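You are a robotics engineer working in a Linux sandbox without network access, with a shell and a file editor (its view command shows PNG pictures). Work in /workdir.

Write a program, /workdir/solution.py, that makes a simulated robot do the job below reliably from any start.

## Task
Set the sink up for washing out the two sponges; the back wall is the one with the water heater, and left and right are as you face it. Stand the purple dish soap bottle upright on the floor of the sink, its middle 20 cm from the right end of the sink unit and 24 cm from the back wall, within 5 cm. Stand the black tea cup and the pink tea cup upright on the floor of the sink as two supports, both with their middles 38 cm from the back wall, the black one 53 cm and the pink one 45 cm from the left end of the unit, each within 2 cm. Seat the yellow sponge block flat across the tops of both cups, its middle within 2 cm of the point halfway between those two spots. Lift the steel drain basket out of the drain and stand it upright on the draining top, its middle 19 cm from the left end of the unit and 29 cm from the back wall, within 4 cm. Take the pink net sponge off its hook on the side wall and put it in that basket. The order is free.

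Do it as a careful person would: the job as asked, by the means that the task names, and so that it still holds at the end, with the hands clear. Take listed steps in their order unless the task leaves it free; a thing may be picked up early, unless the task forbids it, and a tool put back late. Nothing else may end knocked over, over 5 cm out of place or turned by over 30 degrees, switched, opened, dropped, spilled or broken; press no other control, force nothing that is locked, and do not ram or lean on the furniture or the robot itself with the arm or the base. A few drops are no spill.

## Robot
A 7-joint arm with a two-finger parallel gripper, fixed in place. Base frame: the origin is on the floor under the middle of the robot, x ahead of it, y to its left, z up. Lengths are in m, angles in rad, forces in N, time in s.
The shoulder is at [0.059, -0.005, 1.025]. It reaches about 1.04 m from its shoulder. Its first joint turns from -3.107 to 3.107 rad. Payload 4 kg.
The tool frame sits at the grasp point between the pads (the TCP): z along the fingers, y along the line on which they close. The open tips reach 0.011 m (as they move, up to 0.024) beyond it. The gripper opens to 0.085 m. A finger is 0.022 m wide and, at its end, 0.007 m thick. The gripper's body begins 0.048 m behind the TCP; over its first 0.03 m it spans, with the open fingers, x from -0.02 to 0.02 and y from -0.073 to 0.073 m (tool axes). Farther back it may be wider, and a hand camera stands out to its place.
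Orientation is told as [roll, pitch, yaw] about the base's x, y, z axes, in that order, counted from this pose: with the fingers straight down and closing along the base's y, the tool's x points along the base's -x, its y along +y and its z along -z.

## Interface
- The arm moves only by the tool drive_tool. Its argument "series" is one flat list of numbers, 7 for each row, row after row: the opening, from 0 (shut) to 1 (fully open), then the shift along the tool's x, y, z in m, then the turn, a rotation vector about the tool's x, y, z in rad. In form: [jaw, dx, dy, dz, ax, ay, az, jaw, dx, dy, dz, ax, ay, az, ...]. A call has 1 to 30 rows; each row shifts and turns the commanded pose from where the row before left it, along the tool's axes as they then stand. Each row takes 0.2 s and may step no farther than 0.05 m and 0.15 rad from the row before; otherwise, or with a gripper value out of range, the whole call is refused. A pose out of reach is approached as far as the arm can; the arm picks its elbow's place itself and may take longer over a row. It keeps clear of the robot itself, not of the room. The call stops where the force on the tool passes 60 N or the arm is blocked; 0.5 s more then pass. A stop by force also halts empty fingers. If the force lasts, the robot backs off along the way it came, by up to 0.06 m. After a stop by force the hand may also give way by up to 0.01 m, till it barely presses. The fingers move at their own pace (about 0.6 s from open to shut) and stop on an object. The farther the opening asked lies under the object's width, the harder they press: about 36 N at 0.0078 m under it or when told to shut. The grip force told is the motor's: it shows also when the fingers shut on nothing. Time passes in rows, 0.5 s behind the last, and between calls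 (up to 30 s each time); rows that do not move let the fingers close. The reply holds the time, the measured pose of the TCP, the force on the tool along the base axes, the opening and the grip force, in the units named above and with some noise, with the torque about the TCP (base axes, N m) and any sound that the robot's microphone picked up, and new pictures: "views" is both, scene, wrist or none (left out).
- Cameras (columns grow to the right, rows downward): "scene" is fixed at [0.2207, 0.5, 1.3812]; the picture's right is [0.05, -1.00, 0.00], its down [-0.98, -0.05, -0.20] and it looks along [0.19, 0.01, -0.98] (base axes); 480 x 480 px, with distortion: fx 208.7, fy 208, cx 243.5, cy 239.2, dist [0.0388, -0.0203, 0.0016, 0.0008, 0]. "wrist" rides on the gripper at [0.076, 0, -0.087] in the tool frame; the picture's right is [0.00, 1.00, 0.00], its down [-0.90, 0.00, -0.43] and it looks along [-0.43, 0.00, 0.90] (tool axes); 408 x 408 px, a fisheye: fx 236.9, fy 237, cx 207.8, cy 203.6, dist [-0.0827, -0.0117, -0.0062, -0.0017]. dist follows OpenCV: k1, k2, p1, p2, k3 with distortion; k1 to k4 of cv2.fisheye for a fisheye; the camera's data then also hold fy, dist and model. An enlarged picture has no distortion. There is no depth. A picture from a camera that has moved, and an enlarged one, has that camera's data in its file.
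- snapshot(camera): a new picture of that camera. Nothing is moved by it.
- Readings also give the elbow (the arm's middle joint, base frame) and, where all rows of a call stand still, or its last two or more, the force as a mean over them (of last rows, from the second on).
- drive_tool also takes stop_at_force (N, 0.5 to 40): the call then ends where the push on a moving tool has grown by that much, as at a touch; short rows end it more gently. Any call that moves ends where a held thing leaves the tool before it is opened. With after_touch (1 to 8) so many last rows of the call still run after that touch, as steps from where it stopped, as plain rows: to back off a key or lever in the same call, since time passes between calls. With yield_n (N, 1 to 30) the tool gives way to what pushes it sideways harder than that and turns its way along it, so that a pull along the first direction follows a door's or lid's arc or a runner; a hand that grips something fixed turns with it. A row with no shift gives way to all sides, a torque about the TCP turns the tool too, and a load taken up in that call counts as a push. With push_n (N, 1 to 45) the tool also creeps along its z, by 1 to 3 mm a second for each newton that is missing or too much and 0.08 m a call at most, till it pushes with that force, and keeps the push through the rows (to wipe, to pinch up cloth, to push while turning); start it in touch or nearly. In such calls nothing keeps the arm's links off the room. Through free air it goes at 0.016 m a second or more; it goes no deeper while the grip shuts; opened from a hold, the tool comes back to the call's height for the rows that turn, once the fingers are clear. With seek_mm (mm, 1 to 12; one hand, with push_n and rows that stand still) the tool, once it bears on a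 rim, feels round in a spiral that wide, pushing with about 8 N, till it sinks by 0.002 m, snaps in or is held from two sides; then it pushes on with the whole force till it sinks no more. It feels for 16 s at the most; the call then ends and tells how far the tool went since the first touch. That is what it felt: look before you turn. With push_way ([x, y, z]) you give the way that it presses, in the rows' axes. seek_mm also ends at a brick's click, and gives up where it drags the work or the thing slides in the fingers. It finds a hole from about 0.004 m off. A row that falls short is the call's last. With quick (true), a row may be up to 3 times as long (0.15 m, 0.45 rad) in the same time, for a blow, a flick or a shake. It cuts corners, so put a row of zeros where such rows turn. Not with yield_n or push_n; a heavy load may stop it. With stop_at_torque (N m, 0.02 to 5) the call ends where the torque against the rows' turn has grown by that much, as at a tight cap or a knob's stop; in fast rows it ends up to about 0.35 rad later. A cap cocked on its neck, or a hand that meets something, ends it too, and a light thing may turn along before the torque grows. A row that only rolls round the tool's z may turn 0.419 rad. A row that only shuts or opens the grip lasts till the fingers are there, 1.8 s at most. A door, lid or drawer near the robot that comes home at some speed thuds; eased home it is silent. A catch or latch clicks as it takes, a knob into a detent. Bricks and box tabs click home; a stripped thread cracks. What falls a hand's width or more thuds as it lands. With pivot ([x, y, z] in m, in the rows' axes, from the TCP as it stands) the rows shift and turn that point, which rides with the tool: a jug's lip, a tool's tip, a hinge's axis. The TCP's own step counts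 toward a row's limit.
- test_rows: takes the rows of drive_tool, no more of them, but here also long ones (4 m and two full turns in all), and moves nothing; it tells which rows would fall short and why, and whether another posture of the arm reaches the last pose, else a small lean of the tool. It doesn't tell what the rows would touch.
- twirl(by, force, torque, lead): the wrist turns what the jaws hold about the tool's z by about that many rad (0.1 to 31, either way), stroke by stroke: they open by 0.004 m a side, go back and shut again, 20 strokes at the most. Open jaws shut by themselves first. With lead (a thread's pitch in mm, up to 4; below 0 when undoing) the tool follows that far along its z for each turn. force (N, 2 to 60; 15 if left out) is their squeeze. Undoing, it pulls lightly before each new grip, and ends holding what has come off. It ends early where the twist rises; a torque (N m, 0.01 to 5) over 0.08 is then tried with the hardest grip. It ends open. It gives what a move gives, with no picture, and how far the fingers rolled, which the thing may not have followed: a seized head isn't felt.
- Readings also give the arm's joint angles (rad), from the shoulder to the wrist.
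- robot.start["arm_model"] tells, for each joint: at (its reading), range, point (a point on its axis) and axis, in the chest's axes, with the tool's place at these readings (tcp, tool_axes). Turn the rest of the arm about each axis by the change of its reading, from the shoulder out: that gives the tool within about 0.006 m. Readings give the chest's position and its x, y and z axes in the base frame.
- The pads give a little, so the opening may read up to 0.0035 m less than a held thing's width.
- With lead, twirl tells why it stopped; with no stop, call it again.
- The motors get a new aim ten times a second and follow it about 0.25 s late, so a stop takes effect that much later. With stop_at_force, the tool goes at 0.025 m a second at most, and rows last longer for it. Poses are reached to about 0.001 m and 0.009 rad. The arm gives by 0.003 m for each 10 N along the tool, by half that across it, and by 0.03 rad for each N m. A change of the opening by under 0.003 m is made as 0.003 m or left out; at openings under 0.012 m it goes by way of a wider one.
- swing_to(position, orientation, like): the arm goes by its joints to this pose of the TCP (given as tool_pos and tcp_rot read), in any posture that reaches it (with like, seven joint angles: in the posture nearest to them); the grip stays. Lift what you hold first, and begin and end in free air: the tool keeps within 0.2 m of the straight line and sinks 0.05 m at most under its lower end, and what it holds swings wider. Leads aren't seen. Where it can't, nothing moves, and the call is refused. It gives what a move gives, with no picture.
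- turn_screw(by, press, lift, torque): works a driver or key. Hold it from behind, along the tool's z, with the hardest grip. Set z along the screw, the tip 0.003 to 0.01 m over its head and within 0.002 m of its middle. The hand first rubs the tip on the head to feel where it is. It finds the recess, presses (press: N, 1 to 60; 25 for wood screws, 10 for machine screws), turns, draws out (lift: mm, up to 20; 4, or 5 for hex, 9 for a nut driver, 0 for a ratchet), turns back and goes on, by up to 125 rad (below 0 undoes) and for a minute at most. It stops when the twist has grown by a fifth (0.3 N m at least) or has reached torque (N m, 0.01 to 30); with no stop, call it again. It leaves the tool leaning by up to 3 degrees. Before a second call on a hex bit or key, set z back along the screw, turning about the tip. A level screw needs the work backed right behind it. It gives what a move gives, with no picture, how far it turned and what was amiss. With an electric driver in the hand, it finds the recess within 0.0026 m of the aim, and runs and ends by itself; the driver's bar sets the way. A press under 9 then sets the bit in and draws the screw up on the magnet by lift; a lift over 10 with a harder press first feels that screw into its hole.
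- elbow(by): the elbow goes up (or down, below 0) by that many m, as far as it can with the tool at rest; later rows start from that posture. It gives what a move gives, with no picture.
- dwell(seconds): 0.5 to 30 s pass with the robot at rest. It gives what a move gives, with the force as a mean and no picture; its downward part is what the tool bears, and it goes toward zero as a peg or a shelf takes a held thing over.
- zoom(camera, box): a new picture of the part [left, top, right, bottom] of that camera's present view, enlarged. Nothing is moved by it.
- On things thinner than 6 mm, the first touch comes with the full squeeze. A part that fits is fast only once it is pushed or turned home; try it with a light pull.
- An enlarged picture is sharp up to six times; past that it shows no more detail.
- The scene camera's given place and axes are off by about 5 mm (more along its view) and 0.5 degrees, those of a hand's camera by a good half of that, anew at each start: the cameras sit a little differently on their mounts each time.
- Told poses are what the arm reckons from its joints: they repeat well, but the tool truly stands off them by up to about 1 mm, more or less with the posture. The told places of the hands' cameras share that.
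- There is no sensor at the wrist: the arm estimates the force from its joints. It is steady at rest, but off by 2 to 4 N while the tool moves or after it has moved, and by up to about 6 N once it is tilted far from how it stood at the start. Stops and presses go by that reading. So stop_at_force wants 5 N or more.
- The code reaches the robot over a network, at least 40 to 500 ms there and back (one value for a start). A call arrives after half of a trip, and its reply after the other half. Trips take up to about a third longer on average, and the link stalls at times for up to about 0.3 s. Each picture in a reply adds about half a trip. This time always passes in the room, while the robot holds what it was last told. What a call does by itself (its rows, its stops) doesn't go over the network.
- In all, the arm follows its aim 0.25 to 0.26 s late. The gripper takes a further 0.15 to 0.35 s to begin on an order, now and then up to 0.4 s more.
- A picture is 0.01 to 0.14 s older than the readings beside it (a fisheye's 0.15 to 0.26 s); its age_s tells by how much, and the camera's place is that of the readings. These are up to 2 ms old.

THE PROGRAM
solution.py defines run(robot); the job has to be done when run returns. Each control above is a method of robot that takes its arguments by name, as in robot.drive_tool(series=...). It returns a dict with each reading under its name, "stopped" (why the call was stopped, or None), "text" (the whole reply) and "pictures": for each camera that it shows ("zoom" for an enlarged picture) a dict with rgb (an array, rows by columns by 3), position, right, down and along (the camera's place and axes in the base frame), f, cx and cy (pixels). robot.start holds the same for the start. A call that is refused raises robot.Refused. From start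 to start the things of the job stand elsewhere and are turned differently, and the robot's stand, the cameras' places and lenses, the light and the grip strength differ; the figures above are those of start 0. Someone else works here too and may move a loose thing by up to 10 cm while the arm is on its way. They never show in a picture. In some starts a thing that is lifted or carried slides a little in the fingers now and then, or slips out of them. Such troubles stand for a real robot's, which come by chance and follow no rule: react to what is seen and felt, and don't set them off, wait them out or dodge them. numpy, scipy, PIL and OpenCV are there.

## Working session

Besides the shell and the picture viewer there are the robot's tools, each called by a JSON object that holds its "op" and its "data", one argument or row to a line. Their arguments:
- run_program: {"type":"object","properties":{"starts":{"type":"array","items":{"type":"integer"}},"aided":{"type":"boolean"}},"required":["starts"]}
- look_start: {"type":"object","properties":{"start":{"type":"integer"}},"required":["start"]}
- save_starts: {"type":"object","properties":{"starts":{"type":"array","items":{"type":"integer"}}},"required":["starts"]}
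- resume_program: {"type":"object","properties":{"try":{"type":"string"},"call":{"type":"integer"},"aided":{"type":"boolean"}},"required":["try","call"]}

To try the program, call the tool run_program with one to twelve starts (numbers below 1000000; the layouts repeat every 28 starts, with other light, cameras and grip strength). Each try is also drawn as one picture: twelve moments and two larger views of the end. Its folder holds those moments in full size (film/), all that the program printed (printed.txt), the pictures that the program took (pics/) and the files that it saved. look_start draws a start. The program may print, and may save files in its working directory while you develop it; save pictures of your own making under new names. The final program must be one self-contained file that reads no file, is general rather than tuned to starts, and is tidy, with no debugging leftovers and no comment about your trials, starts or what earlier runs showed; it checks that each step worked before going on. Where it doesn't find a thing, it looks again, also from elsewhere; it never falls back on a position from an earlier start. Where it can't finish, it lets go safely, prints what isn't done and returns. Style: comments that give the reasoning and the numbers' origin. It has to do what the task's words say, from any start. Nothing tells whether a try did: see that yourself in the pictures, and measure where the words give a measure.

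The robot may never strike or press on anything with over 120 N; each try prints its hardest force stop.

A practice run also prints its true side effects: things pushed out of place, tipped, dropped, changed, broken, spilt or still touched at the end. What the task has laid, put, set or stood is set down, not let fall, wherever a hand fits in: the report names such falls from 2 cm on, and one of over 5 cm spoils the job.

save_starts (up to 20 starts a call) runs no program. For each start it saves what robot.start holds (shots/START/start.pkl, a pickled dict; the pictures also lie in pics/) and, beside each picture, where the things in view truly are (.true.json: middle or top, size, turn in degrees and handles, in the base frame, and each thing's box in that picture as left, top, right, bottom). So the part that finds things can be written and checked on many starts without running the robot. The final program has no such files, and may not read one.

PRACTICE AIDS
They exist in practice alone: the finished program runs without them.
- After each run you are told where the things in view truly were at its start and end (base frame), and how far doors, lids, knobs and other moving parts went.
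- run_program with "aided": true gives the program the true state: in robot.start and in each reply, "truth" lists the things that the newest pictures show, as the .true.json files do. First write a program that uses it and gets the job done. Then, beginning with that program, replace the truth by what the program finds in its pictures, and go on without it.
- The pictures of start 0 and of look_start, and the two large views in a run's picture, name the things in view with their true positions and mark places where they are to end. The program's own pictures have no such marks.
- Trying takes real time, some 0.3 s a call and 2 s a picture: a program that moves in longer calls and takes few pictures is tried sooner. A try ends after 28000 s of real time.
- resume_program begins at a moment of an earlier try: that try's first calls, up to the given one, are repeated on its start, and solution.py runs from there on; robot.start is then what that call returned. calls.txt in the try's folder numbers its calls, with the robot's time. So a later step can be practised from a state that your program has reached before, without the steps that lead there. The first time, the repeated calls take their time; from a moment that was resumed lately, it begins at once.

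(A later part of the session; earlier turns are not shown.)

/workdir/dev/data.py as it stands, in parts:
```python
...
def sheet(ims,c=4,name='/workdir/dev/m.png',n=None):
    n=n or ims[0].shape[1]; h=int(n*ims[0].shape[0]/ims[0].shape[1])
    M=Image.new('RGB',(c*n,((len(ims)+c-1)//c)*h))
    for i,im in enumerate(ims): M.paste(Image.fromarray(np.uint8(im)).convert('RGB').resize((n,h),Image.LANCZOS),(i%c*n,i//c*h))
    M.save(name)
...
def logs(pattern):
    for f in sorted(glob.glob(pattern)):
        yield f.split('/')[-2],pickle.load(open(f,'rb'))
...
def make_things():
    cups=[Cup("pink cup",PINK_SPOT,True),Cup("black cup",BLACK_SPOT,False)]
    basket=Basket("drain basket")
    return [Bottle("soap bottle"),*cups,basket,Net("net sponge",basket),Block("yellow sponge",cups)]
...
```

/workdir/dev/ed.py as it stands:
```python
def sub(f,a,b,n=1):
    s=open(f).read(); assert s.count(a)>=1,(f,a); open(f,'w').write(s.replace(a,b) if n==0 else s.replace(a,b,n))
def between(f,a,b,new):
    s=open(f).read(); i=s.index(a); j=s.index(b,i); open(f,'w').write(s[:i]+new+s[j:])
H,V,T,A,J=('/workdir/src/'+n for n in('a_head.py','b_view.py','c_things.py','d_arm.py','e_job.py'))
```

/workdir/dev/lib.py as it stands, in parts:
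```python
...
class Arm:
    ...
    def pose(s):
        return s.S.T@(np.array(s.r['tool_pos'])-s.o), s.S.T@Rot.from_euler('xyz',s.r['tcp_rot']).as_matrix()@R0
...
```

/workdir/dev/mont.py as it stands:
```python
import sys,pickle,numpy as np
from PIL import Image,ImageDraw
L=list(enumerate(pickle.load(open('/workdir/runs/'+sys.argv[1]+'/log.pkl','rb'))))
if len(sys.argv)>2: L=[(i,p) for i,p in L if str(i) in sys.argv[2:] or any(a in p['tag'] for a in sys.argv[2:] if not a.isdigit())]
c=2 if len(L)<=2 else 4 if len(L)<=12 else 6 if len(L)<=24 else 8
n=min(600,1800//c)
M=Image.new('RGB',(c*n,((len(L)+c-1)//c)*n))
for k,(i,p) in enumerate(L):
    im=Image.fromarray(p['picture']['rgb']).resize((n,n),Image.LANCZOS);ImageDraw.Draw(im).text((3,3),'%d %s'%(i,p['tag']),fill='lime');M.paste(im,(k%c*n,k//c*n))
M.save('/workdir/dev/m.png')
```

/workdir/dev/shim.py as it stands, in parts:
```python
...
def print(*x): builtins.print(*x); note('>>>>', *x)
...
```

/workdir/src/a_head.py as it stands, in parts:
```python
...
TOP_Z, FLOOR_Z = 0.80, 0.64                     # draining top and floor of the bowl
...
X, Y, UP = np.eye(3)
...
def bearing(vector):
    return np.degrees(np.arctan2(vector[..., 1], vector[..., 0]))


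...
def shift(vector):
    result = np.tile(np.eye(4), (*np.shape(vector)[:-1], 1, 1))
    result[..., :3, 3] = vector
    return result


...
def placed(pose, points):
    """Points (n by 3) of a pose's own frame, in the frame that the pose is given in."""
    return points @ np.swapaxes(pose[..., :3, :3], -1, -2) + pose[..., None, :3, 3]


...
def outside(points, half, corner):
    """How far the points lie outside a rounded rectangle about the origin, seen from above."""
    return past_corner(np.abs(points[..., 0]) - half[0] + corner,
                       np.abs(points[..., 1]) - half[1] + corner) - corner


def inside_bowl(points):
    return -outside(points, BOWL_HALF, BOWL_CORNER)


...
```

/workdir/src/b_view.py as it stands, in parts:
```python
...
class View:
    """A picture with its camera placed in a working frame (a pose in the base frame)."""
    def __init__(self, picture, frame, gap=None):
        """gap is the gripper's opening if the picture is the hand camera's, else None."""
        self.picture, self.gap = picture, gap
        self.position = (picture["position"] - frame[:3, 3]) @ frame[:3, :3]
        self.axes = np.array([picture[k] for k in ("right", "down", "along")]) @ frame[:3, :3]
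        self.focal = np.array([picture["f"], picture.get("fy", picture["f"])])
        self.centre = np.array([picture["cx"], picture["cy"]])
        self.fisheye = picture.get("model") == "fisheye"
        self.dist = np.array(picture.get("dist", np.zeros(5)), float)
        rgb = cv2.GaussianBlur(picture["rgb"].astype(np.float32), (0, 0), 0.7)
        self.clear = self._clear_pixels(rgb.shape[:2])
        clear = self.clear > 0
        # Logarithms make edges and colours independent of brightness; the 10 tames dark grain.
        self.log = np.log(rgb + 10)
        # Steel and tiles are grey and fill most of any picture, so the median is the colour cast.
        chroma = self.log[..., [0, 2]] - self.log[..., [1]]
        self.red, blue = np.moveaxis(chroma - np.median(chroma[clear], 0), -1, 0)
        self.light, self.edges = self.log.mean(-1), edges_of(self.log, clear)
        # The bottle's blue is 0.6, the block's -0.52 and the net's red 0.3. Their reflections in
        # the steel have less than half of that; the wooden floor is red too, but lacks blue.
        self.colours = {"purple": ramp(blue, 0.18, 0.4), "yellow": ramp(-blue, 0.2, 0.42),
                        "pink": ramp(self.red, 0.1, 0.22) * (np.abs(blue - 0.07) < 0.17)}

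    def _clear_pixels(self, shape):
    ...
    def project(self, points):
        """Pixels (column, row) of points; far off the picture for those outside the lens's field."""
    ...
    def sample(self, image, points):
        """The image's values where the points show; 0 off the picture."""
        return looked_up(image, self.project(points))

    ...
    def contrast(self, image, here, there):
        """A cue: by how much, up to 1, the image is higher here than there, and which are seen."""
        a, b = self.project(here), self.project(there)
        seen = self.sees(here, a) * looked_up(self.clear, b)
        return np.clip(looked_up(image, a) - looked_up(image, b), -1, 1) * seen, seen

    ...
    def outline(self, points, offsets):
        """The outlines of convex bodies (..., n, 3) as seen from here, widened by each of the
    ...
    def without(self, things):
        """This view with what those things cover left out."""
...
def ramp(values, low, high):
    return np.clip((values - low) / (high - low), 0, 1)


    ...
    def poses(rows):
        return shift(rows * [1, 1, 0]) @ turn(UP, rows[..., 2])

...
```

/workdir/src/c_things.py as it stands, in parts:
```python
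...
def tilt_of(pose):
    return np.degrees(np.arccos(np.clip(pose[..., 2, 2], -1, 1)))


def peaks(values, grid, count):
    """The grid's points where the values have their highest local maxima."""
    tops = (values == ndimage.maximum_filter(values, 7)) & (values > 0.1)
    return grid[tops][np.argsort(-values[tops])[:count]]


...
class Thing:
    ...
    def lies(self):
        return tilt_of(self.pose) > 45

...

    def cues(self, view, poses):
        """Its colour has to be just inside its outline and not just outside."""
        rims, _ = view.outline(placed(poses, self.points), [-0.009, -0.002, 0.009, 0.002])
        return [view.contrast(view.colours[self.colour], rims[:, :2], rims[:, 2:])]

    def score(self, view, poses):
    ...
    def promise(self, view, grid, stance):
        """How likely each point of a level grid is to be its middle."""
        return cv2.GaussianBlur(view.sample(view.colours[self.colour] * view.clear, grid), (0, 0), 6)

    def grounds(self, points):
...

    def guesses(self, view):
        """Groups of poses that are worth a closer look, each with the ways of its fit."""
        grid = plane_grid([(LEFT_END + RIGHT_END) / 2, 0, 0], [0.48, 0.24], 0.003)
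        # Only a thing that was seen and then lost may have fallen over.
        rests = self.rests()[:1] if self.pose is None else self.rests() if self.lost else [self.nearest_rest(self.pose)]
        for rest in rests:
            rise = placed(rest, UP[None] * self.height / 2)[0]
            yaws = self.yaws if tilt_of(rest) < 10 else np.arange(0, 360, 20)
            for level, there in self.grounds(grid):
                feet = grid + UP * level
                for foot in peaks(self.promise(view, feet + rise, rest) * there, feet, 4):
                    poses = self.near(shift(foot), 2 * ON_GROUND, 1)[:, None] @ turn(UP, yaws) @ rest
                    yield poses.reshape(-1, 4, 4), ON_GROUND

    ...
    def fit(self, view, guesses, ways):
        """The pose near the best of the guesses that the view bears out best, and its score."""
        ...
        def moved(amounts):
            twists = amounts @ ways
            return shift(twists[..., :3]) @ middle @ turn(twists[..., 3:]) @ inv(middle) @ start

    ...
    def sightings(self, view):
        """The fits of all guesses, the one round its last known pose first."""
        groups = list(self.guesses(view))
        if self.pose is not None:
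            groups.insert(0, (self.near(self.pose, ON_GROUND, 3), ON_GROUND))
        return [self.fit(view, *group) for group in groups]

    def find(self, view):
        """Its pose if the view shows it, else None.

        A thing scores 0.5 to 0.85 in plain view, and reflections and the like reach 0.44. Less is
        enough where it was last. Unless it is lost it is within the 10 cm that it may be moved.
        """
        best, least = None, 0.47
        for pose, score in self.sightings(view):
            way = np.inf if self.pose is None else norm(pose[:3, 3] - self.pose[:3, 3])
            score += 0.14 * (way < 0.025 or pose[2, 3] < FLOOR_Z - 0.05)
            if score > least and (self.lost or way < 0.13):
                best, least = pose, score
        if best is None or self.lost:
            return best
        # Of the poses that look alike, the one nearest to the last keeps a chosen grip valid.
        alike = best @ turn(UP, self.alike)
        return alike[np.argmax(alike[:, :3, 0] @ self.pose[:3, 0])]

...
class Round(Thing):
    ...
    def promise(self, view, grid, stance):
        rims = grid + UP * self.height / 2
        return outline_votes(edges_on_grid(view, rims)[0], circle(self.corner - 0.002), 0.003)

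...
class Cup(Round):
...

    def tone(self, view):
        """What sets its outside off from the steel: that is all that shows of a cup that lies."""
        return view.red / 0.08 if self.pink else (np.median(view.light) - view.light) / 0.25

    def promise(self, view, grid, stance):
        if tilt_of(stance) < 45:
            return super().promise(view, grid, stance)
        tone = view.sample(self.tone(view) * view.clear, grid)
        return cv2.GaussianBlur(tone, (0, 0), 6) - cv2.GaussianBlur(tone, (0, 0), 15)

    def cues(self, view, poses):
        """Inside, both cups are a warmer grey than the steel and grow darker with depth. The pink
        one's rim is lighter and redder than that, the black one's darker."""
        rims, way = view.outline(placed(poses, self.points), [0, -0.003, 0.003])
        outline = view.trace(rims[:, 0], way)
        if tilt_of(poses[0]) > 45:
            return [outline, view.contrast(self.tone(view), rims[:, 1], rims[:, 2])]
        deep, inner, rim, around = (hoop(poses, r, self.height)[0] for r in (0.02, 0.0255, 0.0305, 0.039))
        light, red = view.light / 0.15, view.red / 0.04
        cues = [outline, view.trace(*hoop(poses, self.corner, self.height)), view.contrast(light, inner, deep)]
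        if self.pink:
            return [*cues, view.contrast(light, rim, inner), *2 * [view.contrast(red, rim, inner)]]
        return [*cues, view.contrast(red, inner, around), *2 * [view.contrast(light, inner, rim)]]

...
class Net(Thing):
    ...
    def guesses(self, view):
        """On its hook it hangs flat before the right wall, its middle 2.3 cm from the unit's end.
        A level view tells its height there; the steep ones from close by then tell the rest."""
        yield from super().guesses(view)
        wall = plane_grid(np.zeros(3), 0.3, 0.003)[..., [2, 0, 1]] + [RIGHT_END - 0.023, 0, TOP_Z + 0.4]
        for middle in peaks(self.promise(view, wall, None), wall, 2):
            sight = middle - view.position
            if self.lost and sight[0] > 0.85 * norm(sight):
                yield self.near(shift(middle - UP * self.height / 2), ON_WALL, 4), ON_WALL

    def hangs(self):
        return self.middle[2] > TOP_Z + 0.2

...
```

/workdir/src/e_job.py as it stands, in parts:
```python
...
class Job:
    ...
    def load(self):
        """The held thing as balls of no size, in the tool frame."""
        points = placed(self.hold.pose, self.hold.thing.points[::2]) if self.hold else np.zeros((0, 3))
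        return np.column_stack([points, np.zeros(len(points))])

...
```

```bash
cd /workdir; cut -c1-200 runs/023*/out.txt
```

```text
  #1 dwell t=85 [ -0.06   -0.09    0.842 135.15   30.195  -0.   ] gap 0.0852 0.1 F [0.6 0.4 0.9] q [ 0.3  0.6 -0.4  2.  -0.7  0.4  1.6] el -0.07 
  #2 drive_tool t=87 [ -0.118  -0.095   0.876 105.017  24.294   0.269] gap 0.0852 0.0 F [0.2 0.7 0.2] q [ 1.   0.4  0.2  2.  -0.6  0.3  0.7] el 0.03 
  #3 drive_tool t=90 [-0.172 -0.107  0.894 75.543 26.815 -0.743] gap 0.0852 0.1 F [-0.2  0.   0.4] q [ 1.9  0.6  1.   2.  -0.6  0.4 -0. ] el 0.15 
  #4 elbow t=91 [-0.172 -0.107  0.894 75.657 26.815 -0.743] gap 0.0852 0.1 F [-0.2  0.   0.5] q [ 1.9  0.6  1.   2.  -0.6  0.4 -0. ] el 0.15 
  #5 drive_tool t=92 [-0.176 -0.108  0.896 72.814 26.986 -0.212] gap 0.0852 0.0 F [-0.9  0.   1.1] q [ 1.9  0.6  1.   2.  -0.6  0.5 -0.1] el 0.16 
  #6 drive_tool t=95 [ -0.094  -0.093   0.862 117.836  26.7    -0.265] gap 0.0852 0.1 F [ 0.1  0.5 -0.7] q [ 0.8  0.5  0.   2.  -0.9  0.3  1.4] el 0.00 
  #7 elbow t=96 [ -0.093  -0.093   0.862 117.748  26.7    -0.159] gap 0.0852 0.1 F [ 0.3  0.2 -0.7] q [ 0.8  0.5  0.   2.  -0.9  0.3  1.4] el 0.00 
  #8 drive_tool t=99 [ -0.122  -0.131   0.971 148.945  13.121  -0.113] gap 0.0852 0.0 F [0.6 0.4 1.1] q [ 1.   0.4  0.2  1.7 -0.3  1.   1.2] el 0.02 
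  #9 drive_tool t=101 [ -0.149  -0.17    1.08  180.07    0.115   0.172] gap 0.0852 0.2 F [-0.1 -0.6  0.8] q [ 1.1  0.3  0.1  1.4 -0.   1.5  1.4] el 0.01 
  #10 look 0 start
   at pink cup [-0.156 -0.03   0.667] -83.0 tilt 86 scores [0.79] [0.79 0.44 0.43] err [-34.  -5.  43.] 0 BIGERR
   unseen black cup scores [0.] [0.41 0.35 0.35] 
   at drain basket [0.006 0.053 0.549] 20.0 tilt 0 scores [0.65] [0.65 0.17 0.13] err [-3.  2.  0.] 0
   at yellow sponge [ 0.127 -0.078  0.64 ] 0.0 tilt 0 scores [0.65] [0.65] err [-3. -1.  0.] -0
  #11 drive_tool t=106 [ -0.19   -0.144   0.996 112.499  15.183   0.28 ] gap 0.0852 0.0 F [-0.9 -0.8  0.8] q [ 1.3  0.3  0.3  1.8 -0.2  0.9  0.3] el 0.03 
  #12 drive_tool t=110 [-0.23  -0.119  0.912 45.144 30.31  -0.363] gap 0.0852 0.2 F [-0.1  1.1  0.9] q [ 1.7  0.6  0.4  1.7  0.4  0.8 -1.6] el 0.06 
  #13 look 1 start
  #14 drive_tool t=114 [-0.127 -0.118  0.917 90.076 27.618 -0.792] gap 0.0852 0.0 F [-0.2 -0.3  0.8] q [ 1.   0.3  0.   2.1  0.4  0.3 -0.6] el -0.00 
  #15 drive_tool t=116 [ -0.08   -0.118   0.916 112.549  27.617  -0.528] gap 0.0852 0.0 F [-0.2  1.3  0.1] q [ 0.2  0.4 -0.6  2.1  0.2  0.3  0.2] el -0.08 
  #16 drive_tool t=118 [ -0.031  -0.119   0.911 135.04   30.08    0.208] gap 0.0852 0.0 F [0.2 0.6 1.1] q [-0.2  0.7 -1.   1.9  0.3  0.5  0.8] el -0.17 
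  #17 elbow t=120 [ -0.032  -0.119   0.911 134.925  30.08    0.208] gap 0.0852 0.1 F [-0.2  0.5  1.2] q [ 0.2  0.5 -0.4  2.  -0.6  0.6  1.5] el -0.06 
  #18 look 2 start
cpu 1.211013789
```

```bash
cd /workdir; python dev/mont.py 015_start17 38 39 40 41 42 43 44 45 46 47; python - <<'E'
exec(open('/workdir/dev/data.py').read())
L=pickle.load(open('/workdir/runs/015_start17/log.pkl','rb'))
for i in range(37,len(L)):
    e=L[i]; t=[t for t in e['truth'] if t['name']=='net sponge']
    print(i,e['tag'],t and {k:v for k,v in t[0].items() if k in('centre','size','yaw','tilt','foot_top_z')}, t and placed(inv(e['true_frame']),np.array([t[0]['centre']])))
    if t and i==41: print(t)
E
```

```text
37 check_supports:net sponge {'centre': [0.323, 0.315, 1.012], 'size': [0.047, 0.069, 0.146], 'yaw': 105.0, 'tilt': 2, 'foot_top_z': [0.938, 1.087]} [[-0.14   -0.1386  1.012 ]]
38 put_aside:net sponge {'centre': [0.323, 0.315, 1.012], 'size': [0.047, 0.069, 0.146], 'yaw': 104.0, 'tilt': 2, 'foot_top_z': [0.938, 1.087]} [[-0.14   -0.1386  1.012 ]]
39 search:net sponge {'centre': [0.357, 0.291, 0.662], 'size': [0.047, 0.069, 0.146], 'yaw': 73.0, 'tilt': 80, 'foot_top_z': [0.619, 0.705]} [[-0.099  -0.1315  0.662 ]]
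40 search:net sponge {'centre': [0.357, 0.291, 0.662], 'size': [0.047, 0.069, 0.146], 'yaw': 73.0, 'tilt': 80, 'foot_top_z': [0.619, 0.705]} [[-0.099  -0.1315  0.662 ]]
41 search:net sponge {'centre': [0.357, 0.291, 0.662], 'size': [0.047, 0.069, 0.146], 'yaw': 73.0, 'tilt': 80, 'foot_top_z': [0.619, 0.705]} [[-0.099  -0.1315  0.662 ]]
[{'name': 'net sponge', 'centre': [0.357, 0.291, 0.662], 'size': [0.047, 0.069, 0.146], 'yaw': 73.0, 'tilt': 80, 'foot_top_z': [0.619, 0.705]}]
42 search:net sponge {'centre': [0.357, 0.291, 0.662], 'size': [0.047, 0.069, 0.146], 'yaw': 73.0, 'tilt': 80, 'foot_top_z': [0.619, 0.705]} [[-0.099  -0.1315  0.662 ]]
43 search:net sponge {'centre': [0.357, 0.291, 0.662], 'size': [0.047, 0.069, 0.146], 'yaw': 73.0, 'tilt': 80, 'foot_top_z': [0.619, 0.705]} [[-0.099  -0.1315  0.662 ]]
44 search:net sponge {'centre': [0.357, 0.291, 0.662], 'size': [0.047, 0.069, 0.146], 'yaw': 73.0, 'tilt': 80, 'foot_top_z': [0.619, 0.705]} [[-0.099  -0.1315  0.662 ]]
45 search:net sponge {'centre': [0.357, 0.291, 0.662], 'size': [0.047, 0.069, 0.146], 'yaw': 73.0, 'tilt': 80, 'foot_top_z': [0.619, 0.705]} [[-0.099  -0.1315  0.662 ]]
46 search:net sponge {'centre': [0.357, 0.291, 0.662], 'size': [0.047, 0.069, 0.146], 'yaw': 73.0, 'tilt': 80, 'foot_top_z': [0.619, 0.705]} [[-0.099  -0.1315  0.662 ]]
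47 search:net sponge {'centre': [0.357, 0.291, 0.662], 'size': [0.047, 0.069, 0.146], 'yaw': 73.0, 'tilt': 80, 'foot_top_z': [0.619, 0.705]} [[-0.099  -0.1315  0.662 ]]
48 search:net sponge {'centre': [0.357, 0.291, 0.662], 'size': [0.047, 0.069, 0.146], 'yaw': 73.0, 'tilt': 80, 'foot_top_z': [0.619, 0.705]} [[-0.099  -0.1315  0.662 ]]
49 search:net sponge {'centre': [0.357, 0.291, 0.662], 'size': [0.047, 0.069, 0.146], 'yaw': 73.0, 'tilt': 80, 'foot_top_z': [0.619, 0.705]} [[-0.099  -0.1315  0.662 ]]
50 search:net sponge {'centre': [0.357, 0.291, 0.662], 'size': [0.047, 0.069, 0.146], 'yaw': 73.0, 'tilt': 80, 'foot_top_z': [0.619, 0.705]} [[-0.099  -0.1315  0.662 ]]
51 close_in:black cup {'centre': [0.357, 0.291, 0.662], 'size': [0.047, 0.069, 0.146], 'yaw': 73.0, 'tilt': 80, 'foot_top_z': [0.619, 0.705]} [[-0.099  -0.1315  0.662 ]]
52 close_in:black cup {'centre': [0.357, 0.291, 0.662], 'size': [0.047, 0.069, 0.146], 'yaw': 73.0, 'tilt': 80, 'foot_top_z': [0.619, 0.705]} [[-0.099  -0.1315  0.662 ]]
53 close_in:black cup {'centre': [0.357, 0.291, 0.662], 'size': [0.047, 0.069, 0.146], 'yaw': 73.0, 'tilt': 80, 'foot_top_z': [0.619, 0.705]} [[-0.099  -0.1315  0.662 ]]
54 pick:black cup {'centre': [0.359, 0.291, 0.659], 'size': [0.047, 0.069, 0.146], 'yaw': 138.0, 'tilt': 79, 'foot_top_z': [0.621, 0.697]} [[-0.0976 -0.1301  0.659 ]]
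55 lift:black cup {'centre': [0.359, 0.291, 0.659], 'size': [0.047, 0.069, 0.146], 'yaw': 138.0, 'tilt': 79, 'foot_top_z': [0.621, 0.697]} [[-0.0976 -0.1301  0.659 ]]
56 carry:black cup {'centre': [0.359, 0.291, 0.659], 'size': [0.047, 0.069, 0.146], 'yaw': 138.0, 'tilt': 79, 'foot_top_z': [0.621, 0.697]} [[-0.0976 -0.1301  0.659 ]]
57 move:black cup {'centre': [0.359, 0.291, 0.659], 'size': [0.047, 0.069, 0.146], 'yaw': 138.0, 'tilt': 79, 'foot_top_z': [0.621, 0.697]} [[-0.0976 -0.1301  0.659 ]]
58 close_in:net sponge {'centre': [0.359, 0.291, 0.659], 'size': [0.047, 0.069, 0.146], 'yaw': 138.0, 'tilt': 79, 'foot_top_z': [0.621, 0.697]} [[-0.0976 -0.1301  0.659 ]]
59 survey: {'centre': [0.359, 0.291, 0.659], 'size': [0.047, 0.069, 0.146], 'yaw': 138.0, 'tilt': 79, 'foot_top_z': [0.621, 0.697]} [[-0.0976 -0.1301  0.659 ]]
60 survey: {'centre': [0.359, 0.291, 0.659], 'size': [0.047, 0.069, 0.146], 'yaw': 138.0, 'tilt': 79, 'foot_top_z': [0.621, 0.697]} [[-0.0976 -0.1301  0.659 ]]
61 survey: {'centre': [0.359, 0.291, 0.659], 'size': [0.047, 0.069, 0.146], 'yaw': 138.0, 'tilt': 79, 'foot_top_z': [0.621, 0.697]} [[-0.0976 -0.1301  0.659 ]]
62 survey: {'centre': [0.359, 0.291, 0.659], 'size': [0.047, 0.069, 0.146], 'yaw': 138.0, 'tilt': 79, 'foot_top_z': [0.621, 0.697]} [[-0.0976 -0.1301  0.659 ]]
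63 survey: {'centre': [0.359, 0.291, 0.659], 'size': [0.047, 0.069, 0.146], 'yaw': 138.0, 'tilt': 79, 'foot_top_z': [0.621, 0.697]} [[-0.0976 -0.1301  0.659 ]]
64 survey: {'centre': [0.359, 0.291, 0.659], 'size': [0.047, 0.069, 0.146], 'yaw': 138.0, 'tilt': 79, 'foot_top_z': [0.621, 0.697]} [[-0.0976 -0.1301  0.659 ]]
```

View /workdir/dev/m.png

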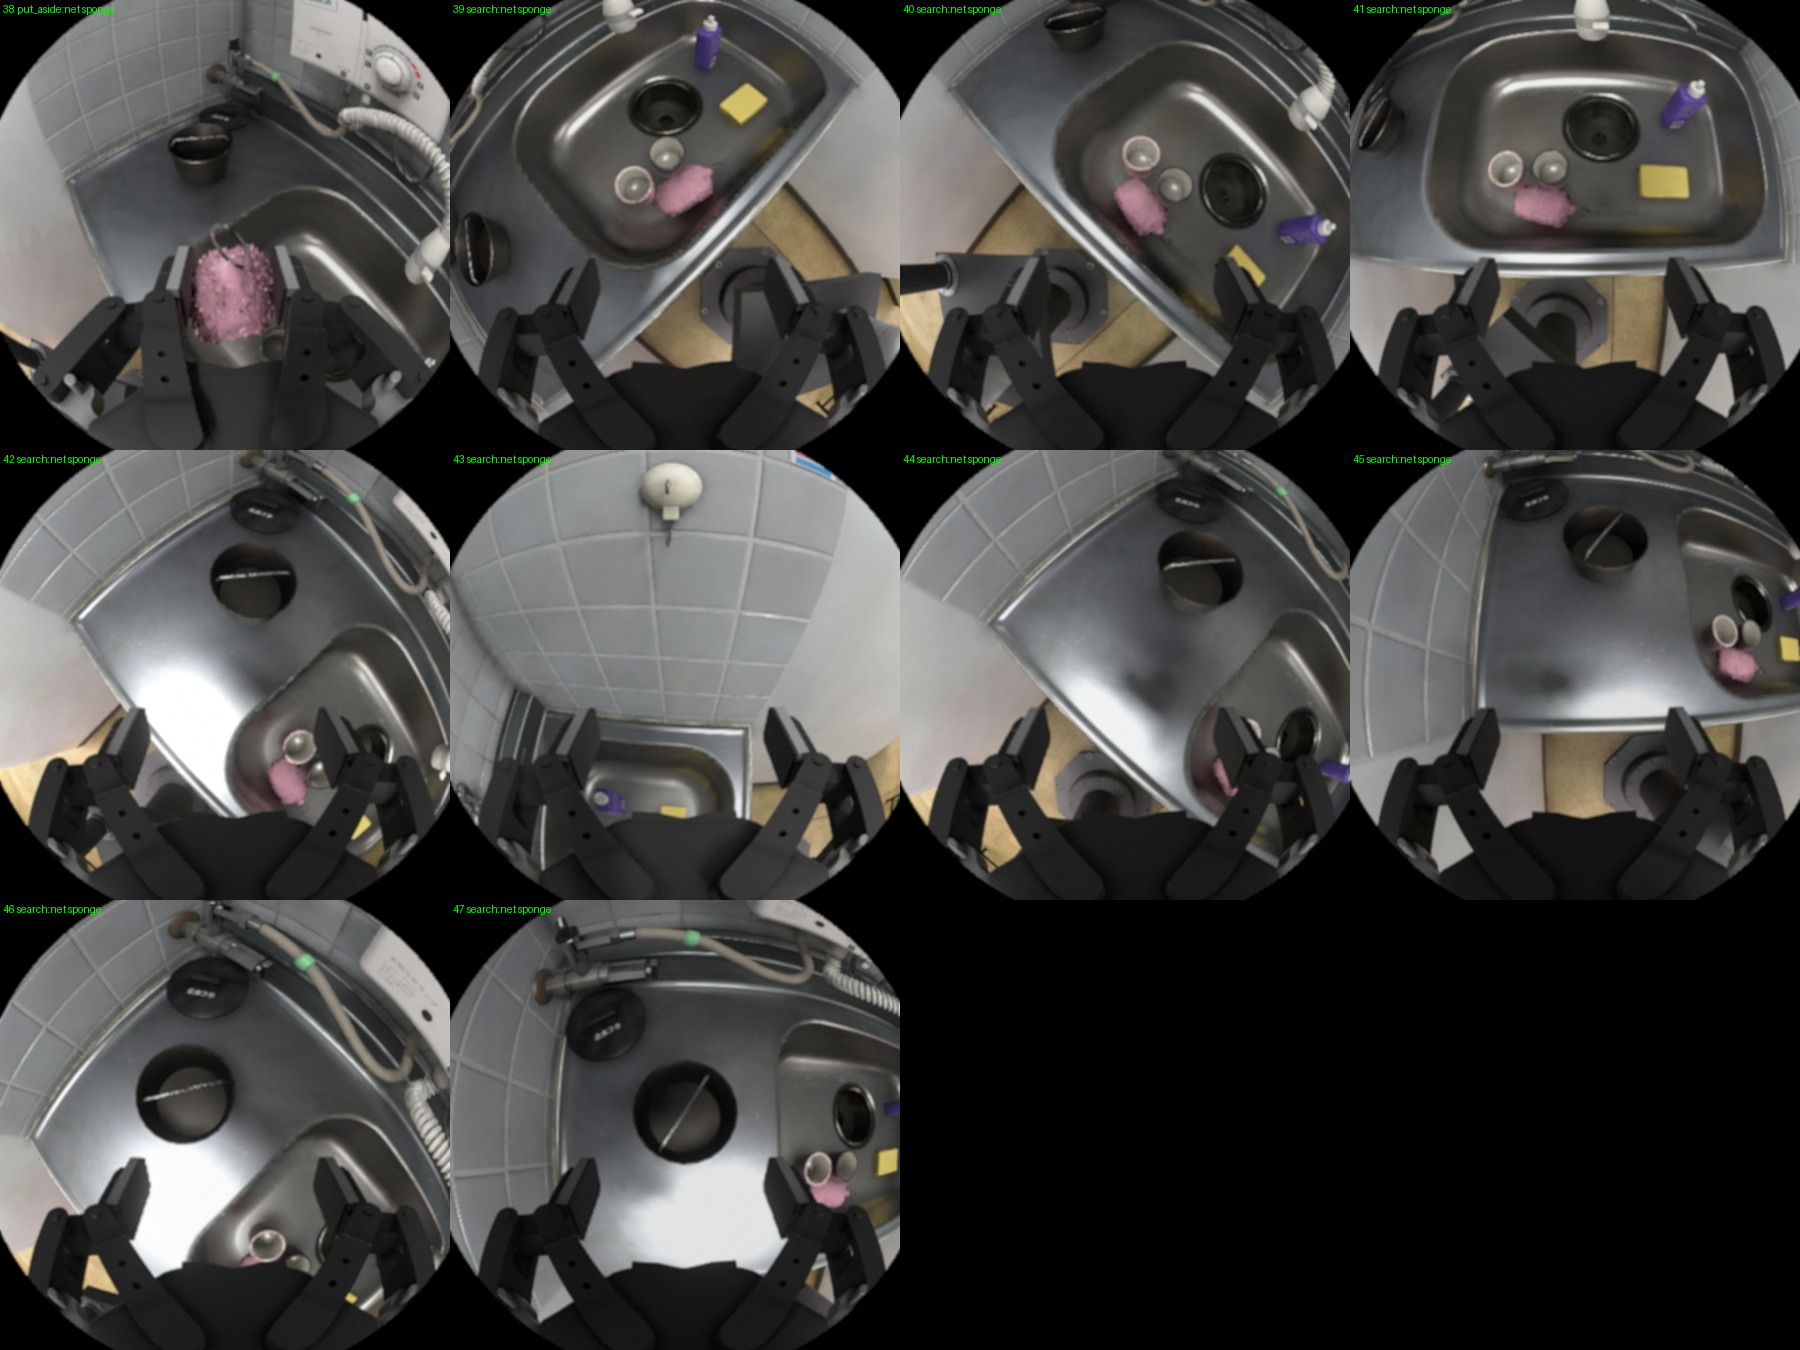

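```bash
cd /workdir; cat > dev/t_net5.py <<'E'
exec(open('/workdir/dev/data.py').read())
L=pickle.load(open('/workdir/runs/015_start17/log.pkl','rb'))
ims=[];maps=[]
for i in (39,40,41,45):
    e=L[i]; v=View(e['picture'],e['frame'],e['gap']); ths=make_things(); th=ths[4]
    for t in ths: t.pose=e['poses'][t.name]
    print([ (t.name,t.pose[:3,3].round(3)) for t in ths[1:3]])
    w=v.without([t for t in ths if t is not th]); th.pose=shift([-.14,-.14,FLOOR_Z]); th.lost=True
    R=sorted(th.sightings(w),key=lambda r:-r[1]); mid=lambda Q:placed(Q,UP[None]*th.height/2)[0]
    print(i,[(round(float(s),2),mid(Q).round(3).tolist(),int(tilt_of(Q)),int(bearing(Q[:3,2]))) for Q,s in R[:5]])
    k=4
    im=cv2.resize(e['picture']['rgb'],None,fx=k,fy=k,interpolation=cv2.INTER_CUBIC)
    mp=cv2.resize(np.uint8(np.dstack([v.colours['pink'],v.colours['pink'],1-w.clear])*255),None,fx=k,fy=k)
    for (Q,s),col in zip(R[:3],((0,255,0),(0,255,255),(255,0,0))):
        for a in(im,mp): cv2.polylines(a,[np.int32(v.project(v.outline(placed(Q,th.points),[0])[0][0])*k+k/2-.5)],True,col,1,cv2.LINE_AA)
    c=np.clip(v.project(np.array([[-.11,-.12,.66]]))[0]*k,220,408*k-220).astype(int)
    ims.append(im[c[1]-220:c[1]+220,c[0]-220:c[0]+220]); maps.append(mp[c[1]-220:c[1]+220,c[0]-220:c[0]+220])
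sheet(ims+maps,4)
E
python dev/t_net5.py
```

```text
[('pink cup', array([-0.186, -0.07 ,  0.64 ])), ('black cup', array([-0.104, -0.07 ,  0.64 ]))]
39 [(0.47, [-0.147, -0.154, 0.817], 89, -86), (0.38, [-0.159, -0.186, 0.86], 0, 0), (0.32, [-0.103, -0.157, 0.657], 89, -114), (0.31, [-0.104, -0.136, 0.7], 0, 0), (0.3, [-0.158, -0.142, 0.7], 0, 0)]
[('pink cup', array([-0.186, -0.07 ,  0.64 ])), ('black cup', array([-0.104, -0.07 ,  0.64 ]))]
40 [(0.33, [-0.104, -0.178, 0.86], 0, 0), (0.29, [-0.125, -0.154, 0.657], 89, -40), (0.28, [-0.111, -0.188, 0.817], 89, -88), (0.27, [-0.151, -0.131, 0.7], 0, 0), (0.26, [-0.146, -0.16, 0.7], 0, 0)]
[('pink cup', array([-0.186, -0.07 ,  0.64 ])), ('black cup', array([-0.104, -0.07 ,  0.64 ]))]
41 [(0.44, [-0.098, -0.138, 0.817], 89, 106), (0.4, [-0.125, -0.131, 0.657], 89, 169), (0.38, [-0.08, -0.162, 0.86], 0, 0), (0.34, [-0.138, -0.127, 0.7], 0, 0), (0.25, [-0.131, -0.148, 0.7], 0, 0)]
[('pink cup', array([-0.186, -0.07 ,  0.64 ])), ('black cup', array([-0.104, -0.07 ,  0.64 ]))]
45 [(0.42, [-0.264, -0.168, 0.86], 0, 0), (0.38, [-0.126, -0.156, 0.657], 89, -27), (0.36, [-0.161, -0.166, 0.7], 0, 0), (0.33, [-0.239, -0.163, 0.817], 89, 51), (0.29, [-0.144, -0.155, 0.7], 0, 0)]
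```

View /workdir/dev/m.png

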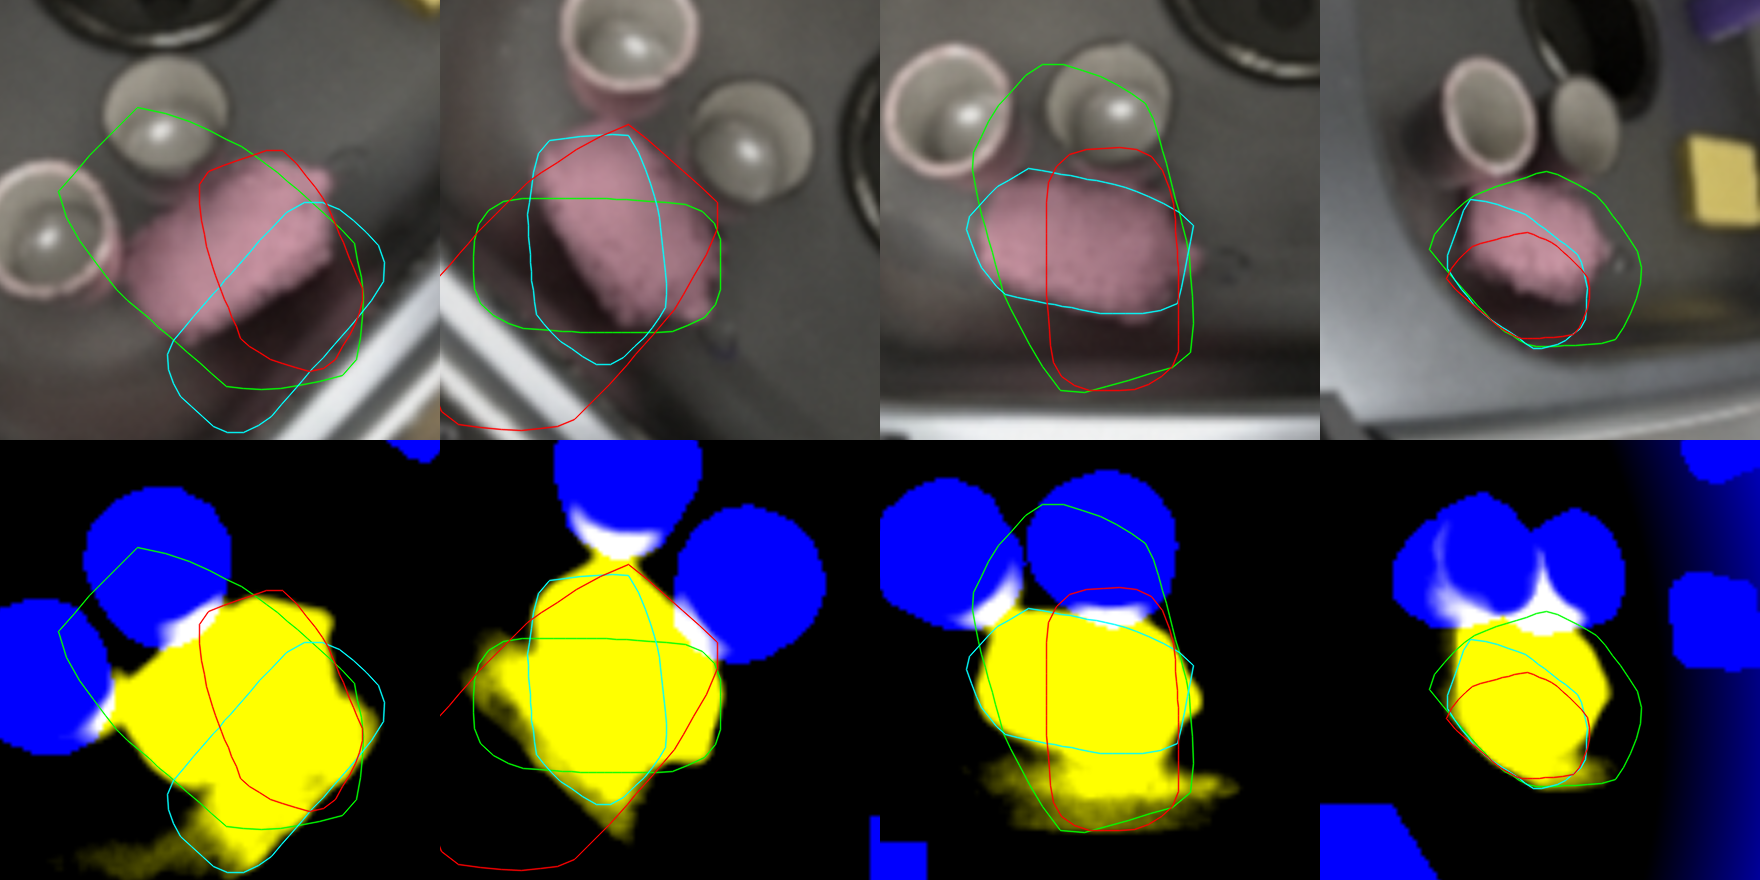

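```bash
cd /workdir; (time python dev/t_find.py net) 2>&1 | tail -22; cat > dev/t_netlight.py <<'E'
exec(open('/workdir/dev/data.py').read())
from collections import defaultdict
D=defaultdict(list)
for run,L in logs('/workdir/runs/01[38]*/log.pkl'):
    for e in L:
        if e['poses']['net sponge'] is None: continue
        th=make_things()[4]; th.pose=e['poses']['net sponge'] if e['held']!='net sponge' else e['hand']@e['in_hand']
        v=View(e['picture'],e['frame'],e['gap'])
        if (th.middle-v.position)@v.axes[2]<.03: continue
        m=np.zeros(v.light.shape,np.uint8); cv2.fillPoly(m,[np.int32(v.project(v.outline(placed(th.pose,th.points),[-.003])[0][0]))],1)
        pk=(v.red>.2)&(v.colours['pink']*v.clear>.5); m=(m>0)&pk
        if m.sum()<150: continue
        top=np.percentile(v.light[pk],90)
        D[e['tag'].split(':')[0]+(' hang' if th.hangs() else '')].append(np.percentile(v.light[m]-top,[2,10,50]))
for k,a in D.items(): print(k,len(a),np.min(a,0).round(2),np.median(a,0).round(2))
E
python dev/t_netlight.py
```

```text
LOW 011_start15 0 net sponge 0 seen 1.0
LOW 011_start16 0 net sponge 0 seen 1.0
LOW 011_start17 0 net sponge 0 seen 1.0
LOW 011_start18 0 net sponge 0 seen 1.0
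LOW 011_start19 0 net sponge 0 seen 1.0
LOW 013_start20 0 net sponge 0 seen 1.0
LOW 013_start21 0 net sponge 0 seen 1.0
LOW 013_start22 0 net sponge 0 seen 1.0
LOW 013_start23 0 net sponge 0 seen 1.0
LOW 013_start24 0 net sponge 0 seen 1.0
LOW 013_start25 0 net sponge 0 seen 1.0
net sponge    close_in4 n= 7 0.67/0.72 bias [-3 -1  7  1] max [8 7 7 4] rival 0.32 margin 0.42 t 0.0
net sponge    close_in5 n= 7 0.64/0.69 bias [ 4  1 -8  2] max [6 6 8 6] rival 0.00 margin 0.64 t 0.0
net sponge    close_in6 n= 7 0.70/0.79 bias [ 2  0 -4  1] max [5 4 4 2] rival 0.00 margin 0.70 t 0.0
net sponge    move      n= 7 0.44/0.51 bias [-4  4  0  1] max [8 8 0 8] rival 0.49 margin 0.01 t 0.1
net sponge    survey0   n=18 0.00/0.00 bias [0 0 0 0] max [0 0 0 0] rival 0.41 margin -0.41 t 0.1
net sponge    surveyE   n= 5 0.47/0.57 bias [-4  5  0 -7] max [ 7 11  0 18] rival 0.62 margin -0.05 t 0.2
net sponge false: [(0.62, '21', 45, [-0.46, -0.03, 0.82]), (0.57, '25', 45, [-0.47, -0.02, 0.82]), (0.5, '24', 45, [-0.48, 0.11, 0.82]), (0.41, 't9', 0, [-0.49, -0.07, 0.82])]

real	0m9.074s
user	0m16.386s
sys	0m0.590s
close_in hang 27 [-0.79 -0.47 -0.19] [-0.69 -0.42 -0.15]
pick hang 9 [-1.   -0.62 -0.25] [-0.75 -0.51 -0.21]
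lift hang 9 [-1.08 -0.57 -0.23] [-0.68 -0.47 -0.19]
carry 9 [-1.27 -0.76 -0.21] [-0.89 -0.53 -0.19]
move 9 [-1.8  -1.33 -0.23] [-1.59 -0.94 -0.12]
survey 10 [-1.42 -0.82 -0.12] [-0.84 -0.44 -0.1 ]
check_supports hang 4 [-1.34 -1.05 -0.59] [-1.21 -0.95 -0.53]
```

```bash
cd /workdir; python - <<'E'
exec(open('/workdir/dev/ed.py').read())
sub(V,'''        # The bottle's blue is 0.6, the block's -0.52 and the net's red 0.3. Their reflections in
        # the steel have less than half of that; the wooden floor is red too, but lacks blue.
        self.colours = {"purple": ramp(blue, 0.18, 0.4), "yellow": ramp(-blue, 0.2, 0.42),
                        "pink": ramp(self.red, 0.1, 0.22) * (np.abs(blue - 0.07) < 0.17)}
''','''        # The bottle's blue is 0.6, the block's -0.52 and the net's red 0.3. Reflections in the
        # steel mostly have less than half of that; the wooden floor is red too, but lacks blue.
        self.colours = {"purple": ramp(blue, 0.18, 0.4), "yellow": ramp(-blue, 0.2, 0.42),
                        "pink": ramp(self.red, 0.1, 0.22) * (np.abs(blue - 0.07) < 0.17)}
''')
sub(T,'''    def cues(self, view, poses):
        """Its colour has to be just inside its outline and not just outside."""
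        rims, _ = view.outline(placed(poses, self.points), [-0.009, -0.002, 0.009, 0.002])
        return [view.contrast(view.colours[self.colour], rims[:, :2], rims[:, 2:])]
''','''    def tone(self, view, pose):
        """An image of what sets it off from the steel."""
        return view.colours[self.colour]

    def cues(self, view, poses):
        """Its colour has to be just inside its outline and not just outside."""
        rims, _ = view.outline(placed(poses, self.points), [-0.009, -0.002, 0.009, 0.002])
        return [view.contrast(self.tone(view, poses[0]), rims[:, :2], rims[:, 2:])]
''')
sub(T,'''        return cv2.GaussianBlur(view.sample(view.colours[self.colour] * view.clear, grid), (0, 0), 6)
''','''        return cv2.GaussianBlur(view.sample(self.tone(view, stance) * view.clear, grid), (0, 0), 6)
''')
sub(T,'''    def tone(self, view):
        """What sets its outside off from the steel: that is all that shows of a cup that lies."""
''','''    def tone(self, view, pose):
        """That of its outside, which is all that shows of a cup that lies."""
''')
sub(T,"tone = view.sample(self.tone(view) * view.clear, grid)","tone = view.sample(self.tone(view, stance) * view.clear, grid)")
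sub(T,"view.contrast(self.tone(view), rims[:, 1], rims[:, 2])","view.contrast(self.tone(view, poses[0]), rims[:, 1], rims[:, 2])")
sub(T,"peaks(self.promise(view, wall, None), wall, 2)","peaks(self.promise(view, wall, np.eye(4)), wall, 2)")
sub(T,'''    def guesses(self, view):
        """On its hook''','''    def tone(self, view, pose):
        """Where it lies, its reflection beside it is as pink as itself, but a third as bright."""
        pink = super().tone(view, pose)
        lights = view.light[pink * view.clear > 0.9]
        if tilt_of(pose) < 45 or not lights.size:
            return pink
        return pink * ramp(view.light - np.percentile(lights, 90), -0.9, -0.55)

    def guesses(self, view):
        """On its hook''')
sub(T,'''        return [self.fit(view, *group) for group in groups]
''','''        fits = [self.fit(view, *group) for group in groups]
        return [fit for fit in fits if not self.floats(fit[0])]

    def floats(self, pose):
        """Whether a fit has slid off the draining top and out over the bowl."""
        points = placed(pose, self.points)
        return abs(points[:, 2].min() - TOP_Z) < 0.003 and inside_bowl(points.mean(0)) > 0.005
''')
sub(T,'''        A thing scores 0.5 to 0.85 in plain view, and reflections and the like reach 0.44. Less is
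        enough where it was last. Unless it is lost it is within the 10 cm that it may be moved.
''','''        A thing scores 0.5 to 0.85 in plain view, and reflections and the like reach 0.44, or 0.57
        in the plainer shape of a thing that lies. Less is enough where it was last. Unless it is
        lost it is within the 10 cm that it may be moved.
''')
sub(T,'''            score += 0.14 * (way < 0.025 or pose[2, 3] < FLOOR_Z - 0.05)
''','''            expected = way < 0.025 or pose[2, 3] < FLOOR_Z - 0.05      # the latter is in the drain
            score += 0.14 if expected else -0.11 * (tilt_of(pose) > 45)
''')
E
python dev/t_net5.py
```

```text
[('pink cup', array([-0.186, -0.07 ,  0.64 ])), ('black cup', array([-0.104, -0.07 ,  0.64 ]))]
39 [(0.67, [-0.112, -0.132, 0.657], 89, -9), (0.31, [-0.104, -0.136, 0.7], 0, 0), (0.3, [-0.158, -0.142, 0.7], 0, 0)]
[('pink cup', array([-0.186, -0.07 ,  0.64 ])), ('black cup', array([-0.104, -0.07 ,  0.64 ]))]
40 [(0.68, [-0.12, -0.132, 0.657], 89, -9), (0.27, [-0.151, -0.131, 0.7], 0, 0), (0.26, [-0.146, -0.16, 0.7], 0, 0)]
[('pink cup', array([-0.186, -0.07 ,  0.64 ])), ('black cup', array([-0.104, -0.07 ,  0.64 ]))]
41 [(0.65, [-0.118, -0.132, 0.657], 89, -8), (0.34, [-0.138, -0.127, 0.7], 0, 0), (0.25, [-0.131, -0.148, 0.7], 0, 0)]
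[('pink cup', array([-0.186, -0.07 ,  0.64 ])), ('black cup', array([-0.104, -0.07 ,  0.64 ]))]
45 [(0.68, [-0.109, -0.13, 0.657], 89, -11), (0.42, [-0.264, -0.168, 0.86], 0, 0), (0.36, [-0.161, -0.166, 0.7], 0, 0), (0.29, [-0.144, -0.155, 0.7], 0, 0)]
```

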